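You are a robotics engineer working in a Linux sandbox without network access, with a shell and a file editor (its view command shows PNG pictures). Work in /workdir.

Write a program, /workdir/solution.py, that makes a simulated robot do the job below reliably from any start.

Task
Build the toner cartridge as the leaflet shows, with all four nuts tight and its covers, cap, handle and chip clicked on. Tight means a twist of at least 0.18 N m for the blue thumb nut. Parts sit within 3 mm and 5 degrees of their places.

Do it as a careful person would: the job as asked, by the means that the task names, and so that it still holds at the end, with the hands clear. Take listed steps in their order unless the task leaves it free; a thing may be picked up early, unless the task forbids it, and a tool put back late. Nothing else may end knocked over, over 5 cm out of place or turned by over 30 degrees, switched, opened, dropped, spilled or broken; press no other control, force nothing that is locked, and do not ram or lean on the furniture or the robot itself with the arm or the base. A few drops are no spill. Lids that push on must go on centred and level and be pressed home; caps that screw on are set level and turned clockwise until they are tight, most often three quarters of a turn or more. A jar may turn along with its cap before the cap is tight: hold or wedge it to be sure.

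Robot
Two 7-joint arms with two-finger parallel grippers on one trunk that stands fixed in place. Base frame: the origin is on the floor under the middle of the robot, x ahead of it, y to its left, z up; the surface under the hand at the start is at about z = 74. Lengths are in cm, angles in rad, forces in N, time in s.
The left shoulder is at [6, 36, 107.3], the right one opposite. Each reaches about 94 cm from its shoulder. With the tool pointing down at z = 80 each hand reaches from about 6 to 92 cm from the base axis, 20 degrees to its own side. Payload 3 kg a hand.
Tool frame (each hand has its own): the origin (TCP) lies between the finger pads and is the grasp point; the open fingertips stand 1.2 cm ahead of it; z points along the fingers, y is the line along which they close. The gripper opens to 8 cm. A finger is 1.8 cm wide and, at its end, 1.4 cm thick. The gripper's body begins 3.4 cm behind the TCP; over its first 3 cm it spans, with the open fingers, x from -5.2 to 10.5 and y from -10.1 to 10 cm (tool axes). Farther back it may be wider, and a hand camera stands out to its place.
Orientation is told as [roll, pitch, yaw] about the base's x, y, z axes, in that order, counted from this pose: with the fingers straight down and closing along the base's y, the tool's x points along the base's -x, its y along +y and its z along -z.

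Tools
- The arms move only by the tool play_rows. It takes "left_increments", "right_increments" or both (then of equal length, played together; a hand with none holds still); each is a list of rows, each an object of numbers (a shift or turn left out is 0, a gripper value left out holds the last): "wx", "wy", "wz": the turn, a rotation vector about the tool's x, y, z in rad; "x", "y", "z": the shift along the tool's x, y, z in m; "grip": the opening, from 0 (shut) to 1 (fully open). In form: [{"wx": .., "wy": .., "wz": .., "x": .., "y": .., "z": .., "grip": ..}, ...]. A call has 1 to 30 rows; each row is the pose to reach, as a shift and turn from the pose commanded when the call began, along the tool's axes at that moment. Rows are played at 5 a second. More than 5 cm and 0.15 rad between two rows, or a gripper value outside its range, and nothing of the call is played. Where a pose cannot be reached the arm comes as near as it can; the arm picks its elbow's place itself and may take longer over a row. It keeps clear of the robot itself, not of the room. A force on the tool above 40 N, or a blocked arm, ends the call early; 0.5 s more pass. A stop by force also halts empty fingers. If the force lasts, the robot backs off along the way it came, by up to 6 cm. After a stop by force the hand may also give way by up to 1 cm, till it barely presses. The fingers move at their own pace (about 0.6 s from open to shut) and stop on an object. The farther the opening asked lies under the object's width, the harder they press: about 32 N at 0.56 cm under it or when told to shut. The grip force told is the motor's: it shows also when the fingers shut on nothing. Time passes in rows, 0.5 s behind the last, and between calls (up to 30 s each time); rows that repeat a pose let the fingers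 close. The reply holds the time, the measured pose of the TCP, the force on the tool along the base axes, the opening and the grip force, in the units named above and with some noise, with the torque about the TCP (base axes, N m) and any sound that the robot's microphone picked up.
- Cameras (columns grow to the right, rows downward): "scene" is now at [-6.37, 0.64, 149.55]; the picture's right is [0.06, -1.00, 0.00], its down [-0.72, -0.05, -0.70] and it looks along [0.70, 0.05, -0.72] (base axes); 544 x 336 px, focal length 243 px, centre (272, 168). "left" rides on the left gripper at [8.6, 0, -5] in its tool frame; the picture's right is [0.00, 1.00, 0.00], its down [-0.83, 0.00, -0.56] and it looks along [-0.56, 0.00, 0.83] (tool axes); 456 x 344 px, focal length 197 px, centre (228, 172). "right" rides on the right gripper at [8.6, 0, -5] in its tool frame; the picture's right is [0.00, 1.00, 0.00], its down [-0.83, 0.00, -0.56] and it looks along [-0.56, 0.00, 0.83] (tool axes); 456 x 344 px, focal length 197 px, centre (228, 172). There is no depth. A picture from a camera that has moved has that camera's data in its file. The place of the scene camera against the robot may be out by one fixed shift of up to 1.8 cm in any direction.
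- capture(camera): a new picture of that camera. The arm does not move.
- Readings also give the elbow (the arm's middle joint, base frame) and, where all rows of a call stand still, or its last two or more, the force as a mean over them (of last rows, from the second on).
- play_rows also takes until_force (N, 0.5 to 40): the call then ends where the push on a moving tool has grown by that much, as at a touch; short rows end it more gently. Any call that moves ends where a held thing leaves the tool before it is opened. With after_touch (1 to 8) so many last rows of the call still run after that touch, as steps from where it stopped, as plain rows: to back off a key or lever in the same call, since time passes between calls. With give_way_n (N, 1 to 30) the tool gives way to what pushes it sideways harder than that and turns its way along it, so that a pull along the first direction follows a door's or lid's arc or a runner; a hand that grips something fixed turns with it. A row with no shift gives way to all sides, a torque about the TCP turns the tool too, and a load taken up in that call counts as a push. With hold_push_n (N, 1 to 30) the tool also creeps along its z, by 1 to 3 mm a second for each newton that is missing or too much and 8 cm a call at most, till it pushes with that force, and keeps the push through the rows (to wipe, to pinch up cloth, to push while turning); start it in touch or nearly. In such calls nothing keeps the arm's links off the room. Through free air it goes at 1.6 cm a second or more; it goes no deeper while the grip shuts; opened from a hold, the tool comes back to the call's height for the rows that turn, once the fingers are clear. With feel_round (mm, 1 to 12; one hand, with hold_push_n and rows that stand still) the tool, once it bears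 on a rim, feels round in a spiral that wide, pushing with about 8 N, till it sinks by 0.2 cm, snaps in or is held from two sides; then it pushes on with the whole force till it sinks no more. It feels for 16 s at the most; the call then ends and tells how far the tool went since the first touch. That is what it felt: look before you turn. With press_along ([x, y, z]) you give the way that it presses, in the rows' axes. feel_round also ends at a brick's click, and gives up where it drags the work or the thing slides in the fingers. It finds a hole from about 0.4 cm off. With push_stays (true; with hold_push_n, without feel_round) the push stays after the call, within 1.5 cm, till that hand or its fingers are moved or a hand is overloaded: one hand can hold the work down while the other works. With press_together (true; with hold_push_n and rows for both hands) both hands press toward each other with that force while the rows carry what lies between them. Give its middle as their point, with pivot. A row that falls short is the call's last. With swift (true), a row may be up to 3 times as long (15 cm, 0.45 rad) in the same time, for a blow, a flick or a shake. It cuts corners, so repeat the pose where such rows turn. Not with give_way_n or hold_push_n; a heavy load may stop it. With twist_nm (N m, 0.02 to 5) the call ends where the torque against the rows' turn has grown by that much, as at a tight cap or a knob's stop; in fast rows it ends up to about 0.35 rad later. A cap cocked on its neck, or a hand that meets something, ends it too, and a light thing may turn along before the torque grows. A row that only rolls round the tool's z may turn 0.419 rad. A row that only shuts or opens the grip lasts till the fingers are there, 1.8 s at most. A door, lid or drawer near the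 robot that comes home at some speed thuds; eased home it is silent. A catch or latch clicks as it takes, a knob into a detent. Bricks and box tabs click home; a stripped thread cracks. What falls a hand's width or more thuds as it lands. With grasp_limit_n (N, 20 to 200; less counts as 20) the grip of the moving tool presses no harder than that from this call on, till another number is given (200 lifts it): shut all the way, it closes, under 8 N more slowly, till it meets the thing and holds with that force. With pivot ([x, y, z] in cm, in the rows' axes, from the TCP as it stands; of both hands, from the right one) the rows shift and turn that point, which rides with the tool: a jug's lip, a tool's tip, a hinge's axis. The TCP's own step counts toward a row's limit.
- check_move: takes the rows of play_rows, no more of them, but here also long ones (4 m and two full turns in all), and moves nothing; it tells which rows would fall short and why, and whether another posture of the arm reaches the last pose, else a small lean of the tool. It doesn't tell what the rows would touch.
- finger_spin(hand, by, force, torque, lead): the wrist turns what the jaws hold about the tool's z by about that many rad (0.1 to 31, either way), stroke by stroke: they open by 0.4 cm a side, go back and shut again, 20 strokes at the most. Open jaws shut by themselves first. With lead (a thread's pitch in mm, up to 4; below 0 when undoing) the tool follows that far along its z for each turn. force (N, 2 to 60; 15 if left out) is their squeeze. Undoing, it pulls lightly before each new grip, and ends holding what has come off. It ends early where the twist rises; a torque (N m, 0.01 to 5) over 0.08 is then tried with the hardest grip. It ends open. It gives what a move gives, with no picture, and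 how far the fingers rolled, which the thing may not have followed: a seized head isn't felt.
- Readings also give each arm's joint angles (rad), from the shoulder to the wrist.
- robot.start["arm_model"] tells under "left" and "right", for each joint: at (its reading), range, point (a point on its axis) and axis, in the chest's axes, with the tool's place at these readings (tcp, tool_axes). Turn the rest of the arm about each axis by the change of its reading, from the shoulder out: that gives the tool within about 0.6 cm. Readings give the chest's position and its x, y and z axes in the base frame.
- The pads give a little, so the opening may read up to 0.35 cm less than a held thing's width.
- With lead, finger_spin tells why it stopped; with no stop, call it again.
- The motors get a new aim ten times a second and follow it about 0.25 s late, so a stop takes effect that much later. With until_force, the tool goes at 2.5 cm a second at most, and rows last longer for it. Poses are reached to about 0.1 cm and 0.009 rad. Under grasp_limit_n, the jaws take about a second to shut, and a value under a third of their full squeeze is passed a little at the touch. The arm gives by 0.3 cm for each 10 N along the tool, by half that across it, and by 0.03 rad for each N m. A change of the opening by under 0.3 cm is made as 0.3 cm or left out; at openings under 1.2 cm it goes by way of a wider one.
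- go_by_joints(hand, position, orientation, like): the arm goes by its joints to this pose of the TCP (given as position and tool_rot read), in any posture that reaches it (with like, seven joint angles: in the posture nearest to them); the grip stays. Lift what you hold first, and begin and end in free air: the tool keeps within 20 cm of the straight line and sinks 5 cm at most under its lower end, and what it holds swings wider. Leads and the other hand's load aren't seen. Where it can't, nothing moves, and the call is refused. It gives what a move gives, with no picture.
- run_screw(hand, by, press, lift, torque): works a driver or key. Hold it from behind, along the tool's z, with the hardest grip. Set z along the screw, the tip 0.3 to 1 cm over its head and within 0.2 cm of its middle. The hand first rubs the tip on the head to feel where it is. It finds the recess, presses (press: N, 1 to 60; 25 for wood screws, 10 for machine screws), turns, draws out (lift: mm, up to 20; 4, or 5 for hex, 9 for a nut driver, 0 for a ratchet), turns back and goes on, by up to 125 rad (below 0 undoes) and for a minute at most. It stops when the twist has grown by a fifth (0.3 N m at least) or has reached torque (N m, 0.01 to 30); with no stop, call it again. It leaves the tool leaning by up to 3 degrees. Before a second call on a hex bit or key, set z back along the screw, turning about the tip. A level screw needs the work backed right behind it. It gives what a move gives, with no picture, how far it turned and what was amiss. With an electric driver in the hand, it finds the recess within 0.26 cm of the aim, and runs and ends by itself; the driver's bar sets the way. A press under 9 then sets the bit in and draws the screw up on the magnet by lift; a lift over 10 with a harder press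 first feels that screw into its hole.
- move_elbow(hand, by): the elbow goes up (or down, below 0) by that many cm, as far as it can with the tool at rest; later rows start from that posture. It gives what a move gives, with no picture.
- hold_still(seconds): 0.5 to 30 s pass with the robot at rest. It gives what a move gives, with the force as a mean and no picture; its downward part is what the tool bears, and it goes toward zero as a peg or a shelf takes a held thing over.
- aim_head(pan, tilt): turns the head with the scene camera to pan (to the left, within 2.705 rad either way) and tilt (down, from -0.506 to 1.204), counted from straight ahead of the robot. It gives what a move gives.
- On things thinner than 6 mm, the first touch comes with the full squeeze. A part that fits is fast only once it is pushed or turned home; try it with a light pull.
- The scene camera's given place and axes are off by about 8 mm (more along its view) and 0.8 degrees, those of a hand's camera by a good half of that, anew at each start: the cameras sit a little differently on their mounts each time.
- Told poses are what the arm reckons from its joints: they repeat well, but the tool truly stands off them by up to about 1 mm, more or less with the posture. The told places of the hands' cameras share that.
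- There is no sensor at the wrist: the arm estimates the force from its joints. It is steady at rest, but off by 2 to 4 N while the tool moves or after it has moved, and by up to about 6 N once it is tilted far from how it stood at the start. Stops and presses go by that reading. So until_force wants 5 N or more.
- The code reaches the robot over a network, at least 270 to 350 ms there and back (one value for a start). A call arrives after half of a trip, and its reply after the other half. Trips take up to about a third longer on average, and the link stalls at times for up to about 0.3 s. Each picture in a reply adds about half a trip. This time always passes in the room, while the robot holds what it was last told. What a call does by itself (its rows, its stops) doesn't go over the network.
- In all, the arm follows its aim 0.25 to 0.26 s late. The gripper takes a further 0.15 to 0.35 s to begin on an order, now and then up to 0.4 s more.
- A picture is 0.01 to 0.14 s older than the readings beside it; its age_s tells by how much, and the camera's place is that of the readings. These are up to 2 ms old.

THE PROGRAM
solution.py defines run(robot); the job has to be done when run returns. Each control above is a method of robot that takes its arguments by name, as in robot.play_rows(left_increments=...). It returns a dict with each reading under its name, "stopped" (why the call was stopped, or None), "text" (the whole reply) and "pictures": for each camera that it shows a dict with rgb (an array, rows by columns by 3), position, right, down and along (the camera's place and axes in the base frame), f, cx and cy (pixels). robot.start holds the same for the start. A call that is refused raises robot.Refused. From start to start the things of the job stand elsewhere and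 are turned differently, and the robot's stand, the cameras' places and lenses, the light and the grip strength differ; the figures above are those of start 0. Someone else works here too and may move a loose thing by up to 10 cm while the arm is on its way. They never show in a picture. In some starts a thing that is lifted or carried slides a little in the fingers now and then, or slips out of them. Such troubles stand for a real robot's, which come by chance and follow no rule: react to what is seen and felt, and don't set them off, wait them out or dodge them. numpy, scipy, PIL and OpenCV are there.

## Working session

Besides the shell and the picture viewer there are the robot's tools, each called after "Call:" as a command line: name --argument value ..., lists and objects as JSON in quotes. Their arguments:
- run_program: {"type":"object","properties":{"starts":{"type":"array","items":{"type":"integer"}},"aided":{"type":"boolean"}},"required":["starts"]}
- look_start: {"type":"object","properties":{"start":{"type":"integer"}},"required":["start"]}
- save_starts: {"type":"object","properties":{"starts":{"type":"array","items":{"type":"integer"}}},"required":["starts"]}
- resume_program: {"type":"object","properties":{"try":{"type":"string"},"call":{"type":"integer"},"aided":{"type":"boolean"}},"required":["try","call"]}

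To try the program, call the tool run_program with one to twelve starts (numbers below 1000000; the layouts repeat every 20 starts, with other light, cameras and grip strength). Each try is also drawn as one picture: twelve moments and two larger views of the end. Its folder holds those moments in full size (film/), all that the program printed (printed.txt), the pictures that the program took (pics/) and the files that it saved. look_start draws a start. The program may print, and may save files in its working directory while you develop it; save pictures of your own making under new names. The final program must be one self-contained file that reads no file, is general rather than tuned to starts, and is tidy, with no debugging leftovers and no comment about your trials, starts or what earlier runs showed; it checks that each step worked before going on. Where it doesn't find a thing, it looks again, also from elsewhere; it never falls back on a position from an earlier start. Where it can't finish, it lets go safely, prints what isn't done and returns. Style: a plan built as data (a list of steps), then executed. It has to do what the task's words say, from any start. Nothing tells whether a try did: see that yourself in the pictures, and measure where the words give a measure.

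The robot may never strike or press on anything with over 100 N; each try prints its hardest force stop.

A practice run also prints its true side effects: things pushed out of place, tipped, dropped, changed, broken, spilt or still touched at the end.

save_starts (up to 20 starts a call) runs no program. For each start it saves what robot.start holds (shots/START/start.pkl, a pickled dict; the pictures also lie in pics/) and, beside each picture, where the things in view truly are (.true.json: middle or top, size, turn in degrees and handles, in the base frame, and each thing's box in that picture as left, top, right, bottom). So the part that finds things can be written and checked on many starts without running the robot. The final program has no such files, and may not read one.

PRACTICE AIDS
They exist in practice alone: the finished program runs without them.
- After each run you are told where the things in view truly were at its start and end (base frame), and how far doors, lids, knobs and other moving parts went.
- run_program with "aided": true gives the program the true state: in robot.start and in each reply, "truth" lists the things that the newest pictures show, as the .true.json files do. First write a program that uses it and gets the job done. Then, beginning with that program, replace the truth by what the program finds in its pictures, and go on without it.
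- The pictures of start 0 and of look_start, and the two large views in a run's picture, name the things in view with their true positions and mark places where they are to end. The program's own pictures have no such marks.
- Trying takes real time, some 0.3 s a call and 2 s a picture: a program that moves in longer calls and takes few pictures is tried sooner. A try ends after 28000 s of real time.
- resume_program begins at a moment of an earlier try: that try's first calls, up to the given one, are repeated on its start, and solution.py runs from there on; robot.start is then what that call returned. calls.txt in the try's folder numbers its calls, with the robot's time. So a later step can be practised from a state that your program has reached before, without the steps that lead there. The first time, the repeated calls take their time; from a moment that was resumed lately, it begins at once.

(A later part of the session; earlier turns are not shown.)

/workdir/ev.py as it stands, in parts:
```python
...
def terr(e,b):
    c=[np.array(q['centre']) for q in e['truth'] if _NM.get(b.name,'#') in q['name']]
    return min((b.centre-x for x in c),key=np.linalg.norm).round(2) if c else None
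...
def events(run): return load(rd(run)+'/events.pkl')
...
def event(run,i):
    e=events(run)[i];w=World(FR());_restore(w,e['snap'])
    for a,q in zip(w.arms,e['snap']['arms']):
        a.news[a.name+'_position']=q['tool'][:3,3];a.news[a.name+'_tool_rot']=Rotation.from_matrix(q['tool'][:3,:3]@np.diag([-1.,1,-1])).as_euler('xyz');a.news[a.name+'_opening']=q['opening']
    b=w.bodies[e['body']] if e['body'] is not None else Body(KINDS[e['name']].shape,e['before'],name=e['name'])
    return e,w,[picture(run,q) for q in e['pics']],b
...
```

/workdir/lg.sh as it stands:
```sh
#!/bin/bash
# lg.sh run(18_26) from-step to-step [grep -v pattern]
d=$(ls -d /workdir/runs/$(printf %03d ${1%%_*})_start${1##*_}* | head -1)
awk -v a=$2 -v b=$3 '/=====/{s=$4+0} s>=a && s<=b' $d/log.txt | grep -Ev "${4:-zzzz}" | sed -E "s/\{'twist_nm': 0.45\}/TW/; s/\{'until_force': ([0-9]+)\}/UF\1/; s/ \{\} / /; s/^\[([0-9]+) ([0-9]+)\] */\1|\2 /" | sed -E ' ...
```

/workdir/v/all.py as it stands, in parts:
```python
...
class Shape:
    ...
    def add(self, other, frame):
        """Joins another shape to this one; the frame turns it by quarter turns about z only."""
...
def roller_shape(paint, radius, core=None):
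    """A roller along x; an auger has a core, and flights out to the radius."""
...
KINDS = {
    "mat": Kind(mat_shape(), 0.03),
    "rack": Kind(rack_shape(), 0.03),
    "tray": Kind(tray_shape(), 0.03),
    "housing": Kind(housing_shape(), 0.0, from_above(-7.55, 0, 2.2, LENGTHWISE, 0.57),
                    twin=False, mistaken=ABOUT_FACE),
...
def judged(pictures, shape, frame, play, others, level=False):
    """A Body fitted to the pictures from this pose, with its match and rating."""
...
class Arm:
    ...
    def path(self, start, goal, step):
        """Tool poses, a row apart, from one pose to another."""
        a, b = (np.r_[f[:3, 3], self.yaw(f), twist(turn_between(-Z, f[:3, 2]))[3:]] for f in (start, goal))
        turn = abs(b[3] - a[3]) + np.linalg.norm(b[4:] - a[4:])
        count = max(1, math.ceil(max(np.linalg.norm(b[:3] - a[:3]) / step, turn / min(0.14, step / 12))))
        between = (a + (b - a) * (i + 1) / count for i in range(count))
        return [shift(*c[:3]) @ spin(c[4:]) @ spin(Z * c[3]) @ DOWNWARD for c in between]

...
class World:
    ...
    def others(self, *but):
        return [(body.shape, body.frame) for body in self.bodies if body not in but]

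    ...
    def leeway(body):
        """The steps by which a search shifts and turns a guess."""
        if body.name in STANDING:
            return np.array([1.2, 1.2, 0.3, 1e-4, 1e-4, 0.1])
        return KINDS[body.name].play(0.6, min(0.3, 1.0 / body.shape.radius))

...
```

View /workdir/v/e.png

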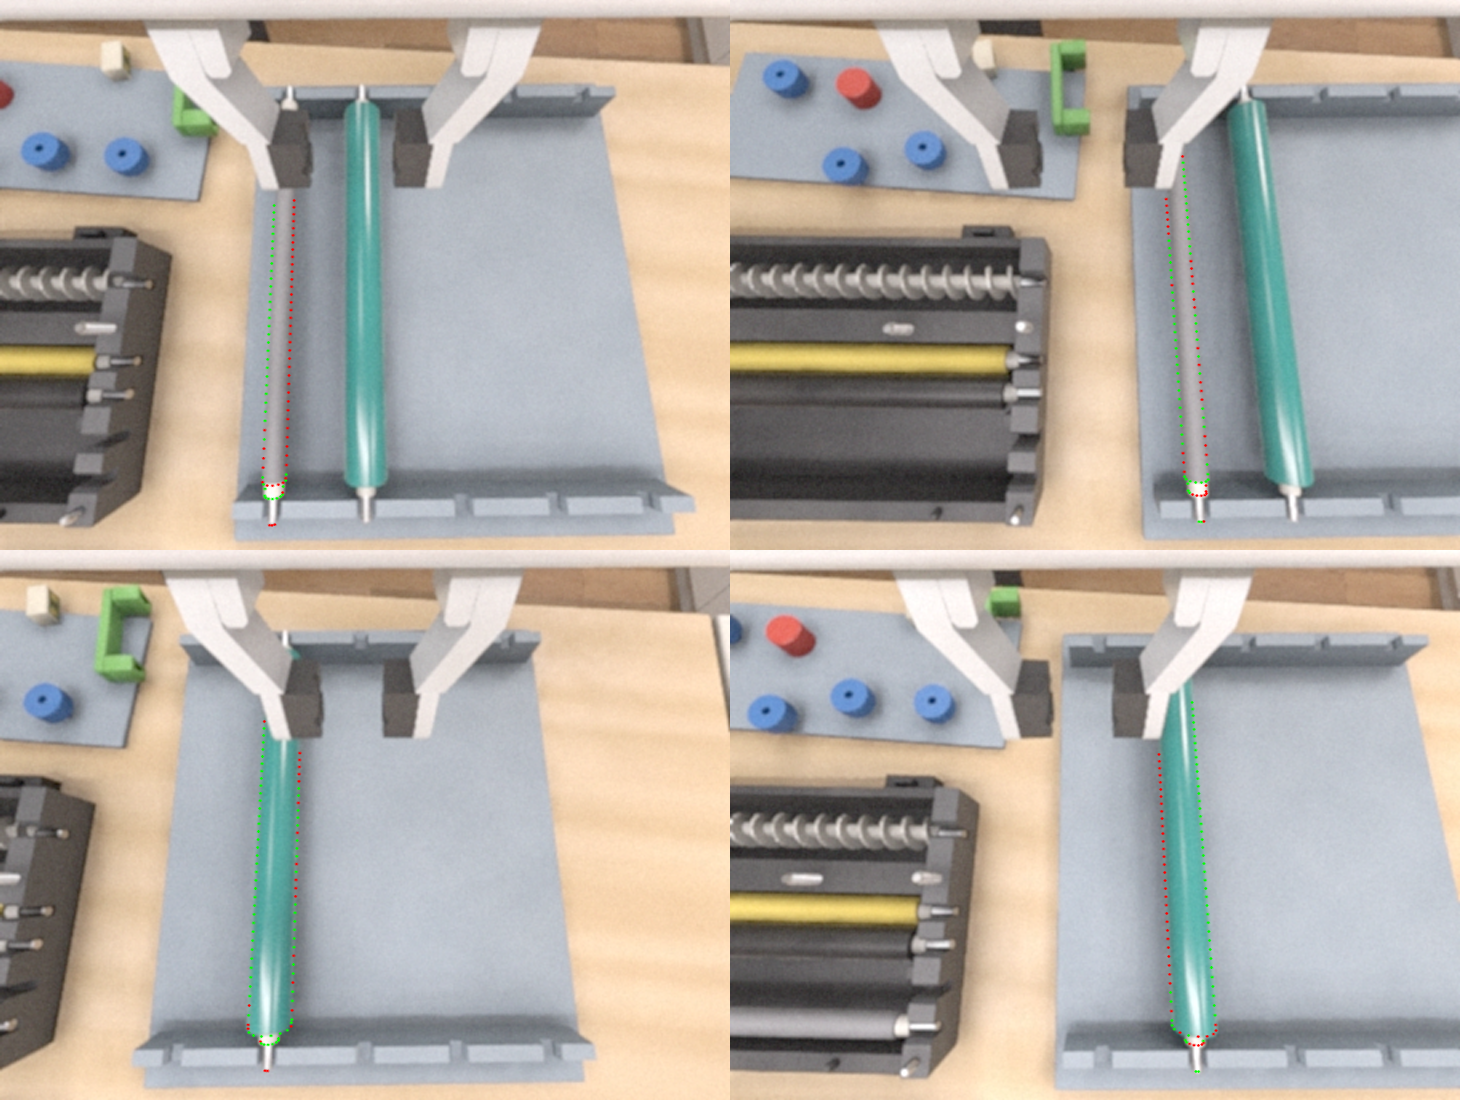

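```bash
cd /workdir && export OMP_NUM_THREADS=1 OPENBLAS_NUM_THREADS=1 && cat > v/r1.py <<'EOF'
import sys;sys.path.insert(0,'/workdir')
from ev import *
R=dict(auger=('white',1.05,.46),supply=('yellow',.8),developer=('black',1.0),charge=('grey',.65),drum=('teal',1.2))
res={}
for run in ['26_40','26_45','26_41','26_51']:
    seen=set()
    for e in events(run):
        if e['kind']=='refind' and e['name'] in R and e['name'] not in seen:
            seen.add(e['name']);e,w,ps,b=event(run,e['i']);k=KINDS[b.name];a=R[b.name]
            for d in (-.04,0,.04,.08):
                sh=roller_shape(a[0],a[1]-d) if len(a)==2 else roller_shape(a[0],a[1],a[2]-d)
                x=judged(ps,sh,b.frame,.3*w.leeway(b),w.others(b));x.name=b.name
                res.setdefault((b.name,d),[]).append(np.r_[terr(e,x)[1:],x.match])
for k,v in res.items(): v=np.array(v);print(k,'y',v[:,0].round(2),'z',v[:,1].round(2),'match',v[:,2].round(2))
EOF
python3 v/r1.py
```

```text
('auger', -0.04) y [ 0.04 -0.1  -0.01  0.01] z [-0.28 -0.14 -0.23 -0.24] match [0.49 0.49 0.58 0.53]
('auger', 0) y [ 0.04 -0.09 -0.04  0.01] z [-0.12  0.05 -0.14 -0.12] match [0.57 0.55 0.74 0.63]
('auger', 0.04) y [ 0.05 -0.09 -0.02  0.01] z [-0.05  0.12 -0.12 -0.04] match [0.6  0.61 0.78 0.67]
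('auger', 0.08) y [ 0.06 -0.08  0.02  0.01] z [ 0.    0.11 -0.13  0.06] match [0.55 0.56 0.67 0.61]
('supply', -0.04) y [ 0.01  0.01 -0.05  0.02] z [-0.12 -0.21 -0.17 -0.16] match [0.7  0.67 0.65 0.67]
('supply', 0) y [ 0.01  0.02 -0.05  0.02] z [-0.03 -0.09 -0.04 -0.02] match [0.85 0.85 0.85 0.89]
('supply', 0.04) y [ 0.03  0.02 -0.04  0.03] z [ 0.04 -0.02  0.03  0.05] match [0.78 0.81 0.89 0.9 ]
('supply', 0.08) y [0.09 0.01 0.01 0.02] z [-0.04  0.1  -0.04  0.18] match [0.56 0.6  0.65 0.67]
('developer', -0.04) y [ 0.13  0.02 -0.02 -0.04] z [-0.35 -0.24 -0.21 -0.25] match [0.52 0.54 0.59 0.56]
('developer', 0) y [ 0.13  0.02 -0.02 -0.03] z [-0.23 -0.11 -0.07 -0.12] match [0.59 0.61 0.8  0.71]
('developer', 0.04) y [ 0.13  0.01 -0.02 -0.04] z [-0.09  0.02  0.01  0.01] match [0.81 0.79 0.91 0.91]
('developer', 0.08) y [ 0.12  0.01 -0.01 -0.03] z [-0.01  0.1   0.1   0.07] match [0.89 0.88 0.76 0.86]
('charge', -0.04) y [-0.08  0.05 -0.01  0.02] z [-0.01 -0.11 -0.1  -0.13] match [0.44 0.65 0.75 0.76]
('charge', 0) y [-0.03 -0.02 -0.06 -0.03] z [ 0.01 -0.17 -0.1  -0.16] match [0.5  0.59 0.78 0.64]
('charge', 0.04) y [ 0.01 -0.05 -0.1  -0.08] z [-0.04 -0.14 -0.07 -0.15] match [0.56 0.68 0.83 0.74]
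('charge', 0.08) y [ 0.04 -0.09 -0.09 -0.1 ] z [-0.13 -0.01 -0.07 -0.07] match [0.67 0.73 0.78 0.77]
('drum', -0.04) y [ 0.12 -0.01  0.18  0.07] z [-0.41 -0.35 -0.09 -0.04] match [0.64 0.66 0.55 0.61]
('drum', 0) y [ 0.14  0.01  0.03 -0.02] z [-0.3  -0.25 -0.14 -0.22] match [0.67 0.72 0.75 0.8 ]
('drum', 0.04) y [ 0.13  0.01  0.08 -0.  ] z [-0.18 -0.13 -0.12 -0.07] match [0.7  0.72 0.84 0.77]
('drum', 0.08) y [ 0.11 -0.01  0.04 -0.01] z [-0.05 -0.01 -0.04  0.01] match [0.82 0.84 0.9  0.88]
```

```bash
cd /workdir && W=170 ./lg.sh 26_40 18 18 "UF8|is_on|holds|TW" | head -24; echo; W=200 ./lg.sh 26_45 15 15 "UF8|is_on|holds|TW" | head -30;  W=170 ./lg.sh 26_45 18 18 "UF8|is_on|holds|TW" | head -24
```

```text
586|1254 ===== 18 tighten nut 4 (wall 3530 cpu 136)
589|1264 track #201 housing True 0.61/0.27 d[-.01,0,.01][.001,-.001,0] at[71.72,7.98,77.26] err[.01,.08,-.05] 
591|1268 . l UF8 at [69.71,21.23,80.59] F [2.0,-1.4,.3] M [-.09,.35,-.04] op 3.76 0.0   
593|1278 . l TW at [69.71,21.24,80.62] F [1.0,-2.1,1.6] M [.03,.12,-.16] op 2.52 28.0   
594|1286 . l TW at [69.69,21.2,80.62] F [-1.0,-3.2,-.6] M [-.05,-.06,-.06] op 2.47 27.9   
595|1294 . l TW at [69.72,21.24,80.62] F [1.3,-.5,.3] M [-.03,.21,.04] op 2.5 28.2   
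596|1303 . l TW at [69.74,21.25,80.59] F [2.1,2.3,.8] M [.05,.17,-.01] op 2.5 28.2   
597|1311 . l TW at [69.66,21.15,80.67] F [3.3,-.4,1.1] M [.11,.33,-.04] op 2.47 28.0   
598|1319 . l TW at [69.67,21.12,80.64] F [-.4,-.4,.8] M [-.12,.14,-.05] op 2.5 28.3   
599|1327 . l TW at [69.75,21.12,80.67] F [.8,-1.2,.5] M [.18,.25,-.08] op 2.48 27.9   
600|1336 . l TW at [69.71,21.14,80.69] F [1.2,-.9,.2] M [-.34,.07,-.09] op 2.48 28.2   
601|1340 . l TW at [69.64,21.16,80.68] F [1.8,-1.1,1.6] M [.15,.29,-.26] op 2.47 28.2 STOP r12 torque
605|1357 . l {'hand': 'left','by': 6,'force': 60,'torque': 0.25,'lead': 1.0} at [69.63,21.21,80.71] F [1.1,-1.8,2.0] M [.03,.18,-.21] op 3.85 0.0 the twist at the wrist r
605|1357 screw_down True 
608|1360 track #202 housing False 0.61/0.27 d[0,.0,0] at[71.72,7.98,77.26] err[.01,.08,-.05] 
608|1360 height_on_stud TROUBLE the housing is not where it was
612|1372 refind #203 housing True 0.61/0.85 d[-.01,-.02,.05][.001,-.001,-.003] at[71.72,7.96,77.31] err[.01,.06,0] 
612|1372 oversee  
613|1377 stance right seat=False c0.46 w-1.4 lean[0] tool[74.93,-5.25,80.35] to[72.5,7.99,73.95] 
615|1380 track #204 housing True 0.69/0.44 d[.06,0,-.01][.001,0,0] at[71.78,7.96,77.3] err[.07,.06,-.01] 
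617|1385 . r UF7 at [75.04,-5.22,79.84] F [-.6,.5,-.1] M [-.1,-.11,.04] op 0.0 22.3 STOP r6 force  
618|1387 . r {HP15,,'push_stays': True} at [75.09,-5.21,79.84] F [-5.4,-2.3,14.6] M [-.23,.04,.03] op 0.0 22.2   
618|1387 hold_down None 
620|1392 track #205 housing False 0.69/0.44 d[0,.0,0][0,.0,0] at[71.78,7.96,77.3] err[-.03,.06,-.01] 

377|684 ===== 15 tighten nut 1 (wall 1128 cpu 97)
377|684 stance left seat=False c0.29 w-1.4 lean[0] tool[76.38,19.18,80.37] to[72.75,6.22,73.96] 
379|690 track #123 housing True 0.61/0.61 d[-.02,0,-.03][-.001,-.003,-.002] at[71.96,6.33,77.29] err[-.05,.03,-.02] 
381|694 . l UF7 at [76.4,19.13,79.77] F [-1.0,-1.3,5.5] M [-.09,.17,.01] op 0.0 25.1   
382|696 . l {HP15,,'push_stays': True} at [76.42,19.13,79.77] F [-3.2,1.0,14.0] M [0,.28,-.03] op 0.0 25.8   
382|696 hold_down None 
384|704 q [.182,.88,.431,1.412,-.414,.944,-2.953]
384|704 . r at [69.49,-.86,84.42] F [.5,.1,-1.5] M [0,.08,-.03] op 3.78 0.1   [('right hand out of reach,approached as far as the arm can','row 7 (row 7: the arm would meet the other arm; short by 1.3
384|704 go TROUBLE the right arm did not get there (fell short)
384|704 travel TROUBLE the right arm did not get there (fell short)
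384|704 screw_down TROUBLE the right arm did not get there (fell short)
386|706 q [.18,.874,.431,1.417,-.414,.941,-2.95]
386|706 . r at [69.43,-.89,84.53] F [.1,.9,-.6] M [-.02,.04,-.06] op 3.3 0.0   [('right hand out of reach,approached as far as the arm can','row 1 (row 1: the arm would meet the other arm; short by 0.
391|719 refind #124 housing True 0.75/0.81 d[.15,-.01,.05][.002,0,.002] at[72.1,6.29,77.35] err[.09,-.01,.04] 
391|719 oversee  
392|724 stance left seat=False c0.41 w-1.4 lean[0] tool[76.48,19.15,80.41] to[72.88,6.19,73.99] 
394|728 track #125 housing True 0.61/0.63 d[-.15,0,-.08][-.003,.001,-.002] at[71.96,6.32,77.27] err[-.05,.02,-.04] 
396|733 . l UF7 at [76.43,19.15,79.79] F [-.3,.1,.7] M [-.07,-.01,-.05] op 0.0 26.0 STOP r6 force  
397|735 . l {HP15,,'push_stays': True} at [76.45,19.13,79.79] F [-3.0,2.2,14.3] M [.05,.31,-.03] op 0.0 25.2   
397|735 hold_down None 
399|742 q [.267,.845,.311,1.426,-.291,.922,-2.998]
399|742 . r at [69.33,-.89,84.56] F [.8,-.1,.3] M [.13,.07,0] op 3.78 0.1   [('right hand out of reach,approached as far as the arm can','row 7 (row 7: the arm would meet the other arm; short by 1.4 c
399|742 go TROUBLE the right arm did not get there (fell short)
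399|742 travel TROUBLE the right arm did not get there (fell short)
399|742 screw_down TROUBLE the right arm did not get there (fell short)
401|744 q [.267,.843,.311,1.428,-.291,.92,-2.998]
401|744 . r at [69.37,-.94,84.63] F [.4,-.2,-.6] M [.16,-.03,.01] op 3.3 0.2   [('right hand out of reach,approached as far as the arm can','row 1 (row 1: the arm would meet the other arm; short by 0.
406|757 refind #126 housing True 0.76/0.78 d[.14,0,.08][.002,-.001,.002] at[72.09,6.3,77.35] err[.08,0,.04] 
406|757 oversee  
407|762 stance left seat=False c0.42 w-1.4 lean[0] tool[76.48,19.16,80.4] to[72.87,6.2,73.99] 
476|1012 ===== 18 tighten nut 4 (wall 2850 cpu 104)
479|1022 track #135 housing True 0.69/0.28 d[.04,.06,.02][.002,.001,0] at[71.98,6.39,77.25] err[-.03,.09,-.06] 
482|1027 . l UF8 at [71.93,19.71,80.63] F [2.1,.1,.5] M [-.04,.26,.1] op 3.76 0.0   
486|1039 . l TW at [71.94,19.8,80.61] F [.9,-.6,-.1] M [.01,0,.07] op 2.5 37.2   
487|1047 . l TW at [71.93,19.79,80.62] F [3.1,.7,1.6] M [-.15,.21,.06] op 2.48 37.3   
488|1055 . l TW at [71.92,19.79,80.62] F [.6,-1.2,.5] M [0,.1,.05] op 2.48 37.5   
489|1063 . l TW at [71.9,19.76,80.63] F [-.3,-1.4,-.3] M [.17,.02,-.01] op 2.5 37.3   
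490|1071 . l TW at [71.94,19.82,80.63] F [-1.1,.6,.6] M [-.16,.03,.1] op 2.46 37.0   
491|1079 . l TW at [71.94,19.76,80.63] F [.9,-1.1,0] M [.04,.12,.03] op 2.48 37.2   
492|1086 . l TW at [71.94,19.81,80.55] F [-1.2,-.1,-.2] M [-.05,.08,.04] op 2.5 36.9   
493|1090 . l TW at [71.96,19.76,80.52] F [-1.7,-1.8,.1] M [.1,-.03,.18] op 2.46 37.1 STOP r12 torque
495|1104 . l {'hand': 'left','by': 6,'force': 60,'torque': 0.25,'lead': 1.0} at [71.99,19.76,80.59] F [.5,0,-.4] M [-.03,.09,.04] op 3.86 0.1 the twist at the wrist rose 
495|1104 screw_down True 
498|1108 track #136 housing False 0.69/0.28 d[0,0,.0][0,.0,0] at[71.98,6.39,77.25] err[-.13,-.01,-.06] 
498|1108 height_on_stud TROUBLE the housing is not where it was
503|1121 refind #137 housing True 0.66/0.88 d[.1,-.08,0][-.002,-.001,0] at[72.06,6.31,77.25] err[-.05,.01,-.06] 
503|1121 oversee  
504|1126 stance right seat=False c0.44 w-1.4 lean[0] tool[73.32,-7.22,80.32] to[72.85,6.21,73.89] 
506|1129 track #138 housing True 0.70/0.59 d[.04,.08,.04][.001,.004,.002] at[72.13,6.38,77.29] err[.02,.08,-.02] 
508|1134 . r UF7 at [73.43,-7.13,79.85] F [.2,1.2,-.2] M [.04,.07,-.07] op 0.0 28.7 STOP r6 force  
509|1136 . r {HP15,,'push_stays': True} at [73.48,-7.12,79.85] F [-6.2,-1.7,14.6] M [-.05,.21,-.06] op 0.0 28.3   
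509|1136 hold_down None 
511|1140 track #139 housing True 0.63/0.23 d[-.06,.01,-.07][0,-.002,-.001] at[72.07,6.39,77.23] err[-.04,-.01,-.08] 
513|1144 . l UF8 at [72.08,19.72,80.65] F [.3,-.4,-.4] M [-.05,0,.06] op 3.76 0.2   
```

```bash
cd /workdir && ls && wc -l src/* && cat src/10_geometry.py src/20_shapes.py
```

```text
ba.py
build.py
cal203.pkl
dbg.py
dev.py
dims1.py
dims2.py
dims3.py
dims4.py
dims5.py
dims6.py
dry.py
ed.py
ev.py
g.py
lg.sh
lib0.py
m.py
off.py
old
only.sh
pal.py
pics
resume.py
runs
shots
solution.py
src
start0
t1.py
t2.py
t3.py
t4.py
t5.py
t6.py
v
views1.py
x1.py
x2.py
x3.py
x4.py
x5.py
x6.py
xlib.py
   308 src/10_geometry.py
   142 src/20_shapes.py
   212 src/30_fit.py
   158 src/40_kinds.py
   118 src/45_search.py
   151 src/50_arms.py
   254 src/60_world.py
   211 src/70_planning.py
    81 src/80_survey.py
   375 src/85_skills.py
    87 src/90_plan.py
  2097 total
"""Builds the toner cartridge of the leaflet with two arms.

Every thing is known by its shape and colours and is found in the pictures of the hand cameras.
PLAN, at the end, lists the steps. Lengths are in cm, angles in rad; a pose is a 4 x 4 matrix.
"""
import contextlib
import functools
import itertools
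import math
from dataclasses import dataclass
from typing import Callable, NamedTuple

import cv2
import numpy as np
from scipy import ndimage
from scipy.spatial import cKDTree
from scipy.spatial.transform import Rotation

# ---------------------------------------------------------------- poses

X, Y, Z = np.eye(3)
HALF = math.pi / 2
RANDOM = np.random.default_rng(0)


def unit(v):
    return v / np.maximum(np.linalg.norm(v, axis=-1, keepdims=True), 1e-9)


def wrap(angle):
    return (angle + math.pi) % (2 * math.pi) - math.pi


def pose(at=(0, 0, 0), turn=np.eye(3)):
    """One pose, or many if given many places or turns."""
    at, turn = np.asarray(at, float), np.asarray(turn, float)
    out = np.tile(np.eye(4), np.broadcast_shapes(at.shape[:-1], turn.shape[:-2]) + (1, 1))
    out[..., :3, 3], out[..., :3, :3] = at, turn
    return out


def shift(x=0.0, y=0.0, z=0.0):
    return pose((x, y, z))


def spin(vector):
    return pose(turn=Rotation.from_rotvec(vector).as_matrix())


def flat(x, y, z, yaw=0.0):
    return shift(x, y, z) @ spin(Z * yaw)


def inverse(frame):
    return np.linalg.inv(frame)


def apply(frame, points):
    return np.asarray(points, float) @ frame[:3, :3].T + frame[:3, 3]


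def apply_each(frames, points):
    """The same points in each of many frames."""
    return points @ frames[:, :3, :3].transpose(0, 2, 1) + frames[:, None, :3, 3]


def twist(frame):
    """Shift and rotation vector of a pose."""
    return np.r_[frame[:3, 3], Rotation.from_matrix(frame[:3, :3]).as_rotvec()]


def untwist(six):
    return pose(six[..., :3]) @ spin(six[..., 3:])


def heading(frame):
    return math.atan2(frame[1, 0], frame[0, 0])


def turn_between(a, b):
    """The shortest turn that takes direction a to direction b."""
    return spin(unit(np.cross(a, b)) * math.acos(np.clip(np.dot(a, b), -1, 1)))


def slant(frame):
    """Angle between a pose's z and the vertical."""
    return np.arccos(np.clip(frame[..., 2, 2], -1, 1))


def apart(a, b):
    """Distance and angle between two poses."""
    trace = (a[..., :3, :3] * b[..., :3, :3]).sum((-2, -1))
    return np.linalg.norm(a[..., :3, 3] - b[..., :3, 3], axis=-1), np.arccos(np.clip((trace - 1) / 2, -1, 1))


def alike(a, b, distance, angle):
    gap, turn = apart(a, b)
    return (gap < distance) & (turn < angle)


def spaced(low, high, step):
    count = max(1, int(round((high - low) / step)))
    return low + (np.arange(count) + 0.5) * (high - low) / count


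def grid(*axes):
    return np.stack(np.meshgrid(*axes, indexing="ij"), -1).reshape(-1, len(axes))


def some(count, total):
    """So many indices, spread evenly over a total."""
    return np.linspace(0, total - 1, count).round().astype(int)


# ---------------------------------------------------------------- shapes

# Each paint: two tints (log red / green, log blue / green) between which it lies, how far it
# strays from them, and the range of its log brightness.
PALETTE = {
    "slate": ((-0.07, 0.045), (-0.05, 0.025), 0.025, 3.9, 5.3),
    "black": ((0.01, -0.01), (0.13, -0.17), 0.032, 0.0, 4.5),
    "grey": ((0.0, 0.0), (0.02, -0.02), 0.02, 4.15, 5.0),
    "white": ((0.025, -0.04), (0.055, -0.11), 0.028, 4.6, 6.0),
    "cream": ((0.05, -0.11), (0.085, -0.17), 0.025, 4.3, 5.6),
    "brown": ((0.25, -0.38), (0.36, -0.56), 0.04, 4.0, 5.1),
    "yellow": ((0.1, -0.45), (0.16, -0.95), 0.05, 4.0, 5.5),
    "teal": ((-0.3, -0.04), (-0.9, -0.08), 0.05, 3.5, 5.2),
    "orange": ((0.45, -0.42), (0.66, -0.95), 0.06, 3.8, 5.4),
    "blue": ((-0.22, 0.25), (-0.5, 0.5), 0.05, 3.4, 5.3),
    "red": ((0.55, -0.08), (1.1, -0.18), 0.08, 3.3, 5.2),
    "green": ((-0.25, -0.38), (-0.46, -0.72), 0.06, 3.5, 5.3),
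    "circuit": ((-0.25, -0.2), (0.15, -0.6), 0.1, 2.5, 4.8),
}
PAINTS = list(PALETTE)
DIRECTIONS = np.array([(math.sqrt(1 - z * z) * math.cos(2.4 * i), math.sqrt(1 - z * z) * math.sin(2.4 * i), z)
                       for i, z in enumerate(spaced(-1, 1, 2 / 64))])


class Shape:
    """A thing made of boxes and rods along its axes.

    lines holds the edges that show in pictures (point, direction); skin holds points of its
    surface (point, index of the paint there).
    """

    def __init__(self, paint="black", step=0.5):
        self.paint, self.step = paint, step
        self.boxes, self.rods = np.zeros((0, 2, 3)), []
        self.lines, self.skin = np.zeros((0, 6)), np.zeros((0, 4))
        self.sketches = {}

    def line(self, a, b):
        way = unit(np.subtract(b, a, dtype=float))
        points = a + np.outer(spaced(0, math.dist(a, b), self.step), way)
        self.lines = np.r_[self.lines, np.c_[points, np.tile(way, (len(points), 1))]]
        return self

    def loop(self, xs, ys, zs):
        """The edges of a rectangle: one of the three is a number, the others are ranges."""
        corners = grid(*[np.atleast_1d(v) for v in (xs, ys, zs)])
        for a, b in ((0, 1), (1, 3), (3, 2), (2, 0)):
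            self.line(corners[a], corners[b])
        return self

    def circle(self, centre, axis, radius):
        along, u, v = np.roll(np.eye(3), -axis, 0)
        angles = spaced(0, 2 * math.pi, min(self.step / radius, 0.5))[:, None]
        out = u * np.cos(angles) + v * np.sin(angles)
        return np.c_[centre + radius * out, np.cross(along, out)]

    def ring(self, centre, axis, radius):
        self.lines = np.r_[self.lines, self.circle(centre, axis, radius)]
        return self

    def coat(self, points, paint):
        self.skin = np.r_[self.skin, np.c_[points, np.full(len(points), PAINTS.index(paint or self.paint))]]

    def label(self, xs, ys, zs, paint):
        """A rectangle of another paint on one of the faces."""
        low, high = np.array([(np.min(v), np.max(v)) for v in (xs, ys, zs)]).T
        under = ((self.skin[:, :3] > low - 0.05) & (self.skin[:, :3] < high + 0.05)).all(1)
        self.skin[under, 3] = PAINTS.index(paint)
        return self.loop(xs, ys, zs)

    def box(self, xs, ys, zs, edges="all", paint=None):
        spans = xs, ys, zs = sorted(xs), sorted(ys), sorted(zs)
        self.boxes = np.r_[self.boxes, np.array(spans, float).T[None]]
        for face in range(3):
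            self.coat(grid(*[span if i == face else spaced(*span, self.step) for i, span in enumerate(spans)]), paint)
        if edges:
            self.loop(xs, ys, zs[1])
        if edges == "all":
            self.loop(xs, ys, zs[0])
            for x, y in itertools.product(xs, ys):
                self.line((x, y, zs[0]), (x, y, zs[1]))
        return self

    def rod(self, centre, axis, span, radius, rims=(0, 1), outlined=True, paint=None):
        centre, along = np.array(centre, float), np.eye(3)[axis]
        self.rods.append((centre, axis, sorted(span), radius, outlined))
        hoops = [(station, radius) for station in spaced(*sorted(span), self.step)]
        for station, size in hoops + list(itertools.product(span, spaced(0, radius, self.step))):
            self.coat(self.circle(centre + along * station, axis, size)[:, :3], paint)
        for end in rims:
            self.ring(centre + along * span[end], axis, radius)
        return self

    def add(self, other, frame):
        """Joins another shape to this one; the frame turns it by quarter turns about z only."""
        turn = frame[:3, :3].round()
        self.boxes = np.r_[self.boxes, np.sort(apply(frame, other.boxes), axis=1)]
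        for centre, axis, span, radius, outlined in other.rods:
            along = turn[:, axis]
            self.rods.append((apply(frame, centre), int(np.abs(along).argmax()),
                              sorted(np.multiply(span, along.sum())), radius, outlined))
        self.lines = np.r_[self.lines, np.c_[apply(frame, other.lines[:, :3]), other.lines[:, 3:] @ turn.T]]
        self.skin = np.r_[self.skin, np.c_[apply(frame, other.skin[:, :3]), other.skin[:, 3]]]
        return self

    def edges(self, eye):
        """Edge points and their directions, with the outlines of the rods as seen from eye."""
        lines = [self.lines]
        for centre, axis, span, radius, outlined in self.rods:
            along = np.eye(3)[axis]
            out = (eye - centre) * (1 - along)
            near = min(radius / max(np.linalg.norm(out), 1e-6), 1.0)
            stations = centre + np.outer(spaced(*span, self.step), along)
            for side in (-1, 1) if outlined else ():
                rim = near * unit(out) + side * math.sqrt(1 - near ** 2) * np.cross(along, unit(out))
                lines.append(np.c_[stations + radius * rim, np.tile(along, (len(stations), 1))])
        return np.hsplit(np.concatenate(lines), 2)

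    def hides(self, eye, points, grow=-0.03):
        """Which of the points lie behind this shape as seen from eye."""
        rays = points - eye
        rays = np.where(np.abs(rays) < 1e-9, 1e-9, rays)
        a = (self.boxes[:, 0] - grow - eye).T[..., None] / rays.T[:, None]
        b = (self.boxes[:, 1] + grow - eye).T[..., None] / rays.T[:, None]
        enter, leave = np.minimum(a, b).max(0), np.maximum(a, b).min(0)
        hidden = ((enter < leave) & (enter < 1) & (leave > 0)).any(0)
        for centre, axis, span, radius, _ in self.rods:
            across = 1 - np.eye(3)[axis]
            start, way = (eye - centre) * across, rays * across
            square = (way ** 2).sum(1) + 1e-12
            middle = -(way @ start) / square
            half = np.sqrt(np.maximum(middle ** 2 - (start @ start - (radius + grow) ** 2) / square, 0))
            ends = (centre[axis] + np.array([[span[0] - grow], [span[1] + grow]]) - eye[axis]) / rays[:, axis]
            enter, leave = np.maximum(middle - half, ends.min(0)), np.minimum(middle + half, ends.max(0))
            hidden |= (enter < leave) & (enter < 1) & (leave > 0)
        return hidden

    def distance(self, points):
        """How far each point is from this shape; below zero inside it."""
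        middles, halves = self.boxes.mean(1), (self.boxes[:, 1] - self.boxes[:, 0]) / 2
        gaps = [np.abs(points.T[:, None] - middles.T[..., None]) - halves.T[..., None]]
        for centre, axis, span, radius, _ in self.rods:
            offset = np.roll((points - centre).T, -axis, 0)
            axial = np.abs(offset[0] - (span[0] + span[1]) / 2) - (span[1] - span[0]) / 2
            gaps.append(np.array([np.hypot(offset[1], offset[2]) - radius, axial, np.minimum(axial, 0)])[:, None])
        gaps = np.concatenate(gaps, 1)
        return (np.sqrt((np.maximum(gaps, 0) ** 2).sum(0)) + np.minimum(gaps.max(0), 0)).min(0)

    def corners(self):
        """The corners of its boxes and points on the rims of its rods."""
        rims = [self.circle(centre + np.eye(3)[axis] * end, axis, radius)[:, :3]
                for centre, axis, span, radius, _ in self.rods for end in span]
        return np.concatenate([grid(*box.T) for box in self.boxes] + rims)

    def middle(self):
        return (self.corners.min(0) + self.corners.max(0)) / 2

    def radius(self):
        return float(np.linalg.norm(np.ptp(self.corners, axis=0))) / 2

    def lowest(self, frames):
        """The height of its lowest point, at one pose or at many."""
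        return (frames[..., 2, :3] @ self.corners.T).min(-1) + frames[..., 2, 3]

    def sketch(self, direction, count=64):
        """The shape as seen from one of DIRECTIONS.

        Gives points on its skin with their paints, points on its edges with their directions, and
        points just outside its outline.
        """
        if direction not in self.sketches:
            view = DIRECTIONS[direction]
            eye = self.middle + 60 * view
            skin = self.skin[RANDOM.permutation(len(self.skin))[:12 * count]]
            skin = skin[~self.hides(eye, skin[:, :3])]
            around = 0.4 * self.step * unit(np.cross(view, DIRECTIONS[some(6, 64)] + 0.01))
            inner = np.all([self.hides(eye, eye + 2 * (skin[:, :3] + off - eye), 0) for off in around], axis=0)
            skin = skin[inner] if inner.sum() > 8 else skin
            points, ways = self.edges(eye)
            shown = ~self.hides(eye, points) & (np.abs(ways @ view) < 0.95)
            points, ways = points[shown], ways[shown]
            rarity = (np.abs(ways @ ways[some(40, len(ways))].T) > 0.9).sum(1).clip(2) ** -0.6
            drawn = np.searchsorted(np.cumsum(rarity), spaced(0, rarity.sum(), rarity.sum() / (3 * count)))
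            points, ways = points[drawn], ways[drawn]
            across = unit(np.cross(ways, view)) * min(1.2 * self.step, 0.6)
            halo = np.r_[points + across, points - across]
            halo = halo[~self.hides(eye, eye + 2 * (halo - eye), 0.5 * min(self.step, 0.5))]
            edges = some(count, len(points))
            self.sketches[direction] = np.c_[skin[some(count, len(skin))], points[edges], ways[edges],
                                             halo[some(count, len(halo))]].astype(np.float32)
        return self.sketches[direction]


# ---------------------------------------------------------------- the things

TABLE, TABLE_EDGE, PLATE, RAIL, TIP = 74.0, 46.0, 0.58, 1.5, 1.22
WALL, END_WALL = 3.6, 3.8
STUD_X, PIN_X, HOPPER_X = -2.34, 7.05, -5.27
SLOTS = {"auger": (-5.245, 1.6), "supply": (-0.437, 1.67), "developer": (1.463, 2.06),
         "drum": (3.815, 1.9), "charge": (5.765, 2.46)}


def housing_shape():
    """x points to the rear, y to the left; the origin is under the middle of the box."""
    shape = Shape().box((-7.84, 7.84), (-14, 14), (0.06, 0.3), edges=None).loop((-7.84, 7.84), (-14, 14), 0.06)
    for xs in ((-7.84, -7.27), (-3.23, -1.49), (6.88, 7.84)):
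        shape.box(xs, (-12.6, 12.6), (0, WALL - 0.03), edges="top")
    cuts = [-7.84] + [x + side for x, _ in SLOTS.values() for side in (-0.345, 0.345)] + [7.84]
    for side in (-1, 1):
        ys = (side * 12.6, side * 14)
        for front, rear in zip(cuts[::2], cuts[1::2]):
            shape.box((front, rear), ys, (0, END_WALL - 0.2), edges=None)
            shape.box((front + 0.185 * (front > -7), rear - 0.185 * (rear < 7)), ys, (3.5, END_WALL), edges="top")
        for x in cuts:
            shape.line((x, ys[1], 0 if abs(x) > 7 else 2.4), (x, ys[1], END_WALL - 0.2))
        for x, bottom in SLOTS.values():
            shape.box((x - 0.345, x + 0.345), ys, (0, bottom), edges=None)
        shape.box((2.3, 2.9), (side * 12.15, side * 12.6), (0, WALL), edges=None)
        for x, y, top, radius in ((STUD_X, 6.2, 5.45, 0.3), (STUD_X, 13.3, 5.9, 0.3),
                                  (PIN_X, 13.3, 4.65, 0.25), (7.3, 9, 4.0, 0.25)):
            shape.rod((x, side * y, 0), 2, (WALL, top), radius, (), False, "white" if top > 5 else None)
    shape.box((-9.43, -7.84), (7.85, 11.2), (0.06, 1.53)).box((-8.9, -8.56), (8.84, 10.22), (1.53, 2.3), edges=None)
    return shape.label(-7.84, (-8.8, 0.3), (0.75, 3.1), "white")


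def roller_shape(paint, radius, core=None):
    """A roller along x; an auger has a core, and flights out to the radius."""
    shape = Shape(paint).rod((0, 0, 0), 0, (-11.78, 11.78), core or radius, () if core else (0, 1))
    for side in (-1, 1):
        shape.rod((0, 0, 0), 0, (side * 11.78, side * 12.5), 0.5, rims=(1,), paint="white")
        shape.rod((0, 0, 0), 0, (side * 12.5, side * 13.88), 0.3, rims=(1,), paint="white")
    return shape


def bar_shape():
    shape = Shape("white", 0.3).box((-7.55, 7.55), (-0.7, 0.7), (0, 0.79))
    for z in (0, 0.79):
        shape.ring((-2.65, 0, z), 2, 0.335).ring((6.74, 0, z), 2, 0.29)
    return shape


def lid_shape():
    shape = Shape("black", 0.4).box((-12.42, 12.42), (-2.57, 2.27), (0.4, 0.8), edges="top")
    shape.box((-12, 12), (-1.9, 1.9), (0, 0.4), edges=None).label((-11.42, -5.4), (-1.6, 1.43), 0.82, "white")
    for side in (-1, 1):
        shape.box((side * 2.8, side * 3.2), (-0.5, 0.5), (0.8, 1.6))
    return shape.rod((8.8, 0, 0), 2, (0.8, 1.63), 0.9, rims=(1,)).ring((8.8, 0, 1.63), 2, 0.63)


def metering_shape():
    shape = Shape("white", 0.4).box((-12.28, 12.28), (-0.7, 0.7), (0, 0.58))
    shape.box((-11.8, 11.8), (0.7, 2.71), (0, 0.16), edges="top", paint="brown")
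    return shape.ring((-6.2, 0, 0.58), 2, 0.335).ring((6.2, 0, 0.58), 2, 0.335)


def guard_shape():
    shape = Shape("orange", 0.4).box((-12.2, 12.2), (-2.64, 2.64), (0, 0.26), edges="top")
    shape.box((-2.97, 2.97), (-0.3, 0.2), (0.26, 1.95))
    return shape.ring((-9, 2.09, 0.26), 2, 0.29).ring((9, 2.09, 0.26), 2, 0.29)


def nut_shape():
    shape = Shape("blue", 0.2).rod((0, 0, 0), 2, (0.5, 1.5), 1.3).rod((0, 0, 0), 2, (0, 0.5), 0.7, rims=(0,))
    return shape.ring((0, 0, 1.5), 2, 0.31).ring((0, 0, 0), 2, 0.31)


def cap_shape():
    return Shape("red", 0.2).rod((0, 0, 0), 2, (0, 1.42), 1.29).ring((0, 0, 0), 2, 0.95)


def chip_shape():
    shape = Shape("cream", 0.2).box((-1.29, 1.29), (-0.56, 0.56), (0, 1.48))
    shape.label((-1.12, 1.12), (-0.43, 0.43), 1.48, "circuit").loop((-0.72, 0.72), (-0.19, 0.19), 0)
    return shape.label((-0.95, -0.48), (-0.28, 0.28), 1.48, "yellow").label((0.48, 0.95), (-0.28, 0.28), 1.48, "yellow")


def handle_shape():
    shape = Shape("green", 0.3).box((-3.55, 3.55), (-0.74, 0.74), (2.05, 2.75))
    for side in (-1, 1):
        shape.box((side * 2.4, side * 3.58), (-0.78, 0.78), (0, 2.05))
    return shape


def mat_shape():
    return Shape("slate", 0.7).box((-5.47, 5.47), (-14, 14), (0.03, PLATE))


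def tray_shape():
    """Its short rails carry the bearing bars."""
    shape = Shape("slate", 0.8).box((-15.97, 15.97), (-13.46, 13.46), (0.03, PLATE))
    for x in (-7, 7):
        shape.box((x - 0.38, x + 0.38), (-12.95, 12.95), (PLATE, RAIL), edges="top")
    for x in (-12.5, -3.5, 3.5, 12.5):
        shape.box((x - 0.38, x + 0.38), (-12.35, -9.2), (PLATE, RAIL), edges="top")
    return shape


def rack_shape():
    shape = Shape("slate", 0.8).box((-15.96, 15.96), (-13.42, 13.42), (0.03, PLATE))
    for x in (-13.2, 13.2):
        shape.box((x - 0.4, x + 0.4), (-12.8, 12.8), (PLATE, 2.9), edges="top")
    return shape


def leaflet_shape():
    """A board wider than the leaflet, to keep clear of."""
    return Shape("white", 2.0).box((0, 0.6), (-32, 32), (0, 30), edges=None)


def pads_shape(opening):
    """The edges of the finger pads that show clearly in their own hand's camera, in the tool frame."""
    shape = Shape(step=0.1)
    for side in (-1, 1):
        outer = side * (opening / 2 + 0.932)
        shape.line((0.87, outer, -0.2), (0.87, outer, 0.88))
        shape.line((0.87, outer - side * 0.08, 1.01), (0.87, outer - side * 0.68, 1.01))
        shape.line((-0.63, outer - side * 0.28, -0.61), (-0.63, outer - side * 0.88, -0.61))
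    return shape


@functools.lru_cache(maxsize=None)
def hand_shape(opening, whole=True):
    """A hand with its camera and wrist, or only what that camera sees of it, in the tool frame."""
    shape = Shape("black", 1.0).box((-2.1, 2.1), (-10.3, 10.3), (-5.5, -3.3))
    for side in (-1, 1):
        inner = side * opening / 2
        shape.box((-0.9, 0.9), (inner, inner + side * 1.4), (-0.6, TIP), edges=None)
        shape.box((-1.0, 1.0), (inner + side * 0.8, inner + side * 2.0), (-1.4, -0.6), edges=None)
        shape.box((-1.1, 1.1), (inner + side * 0.8, inner + side * 2.6), (-3.6, -1.4), edges=None)
    if whole:
        shape.box((-2.1, 2.1), (-10.3, 10.3), (-10.5, -5.5)).box((-5.35, 0), (-1.8, 1.8), (-8.5, -4.45))
        shape.box((2, 11.15), (-1.5, 1.5), (-8.5, -4.75)).rod((0, 0, 0), 2, (-26, -10.5), 5.2, rims=())
    return shape
```

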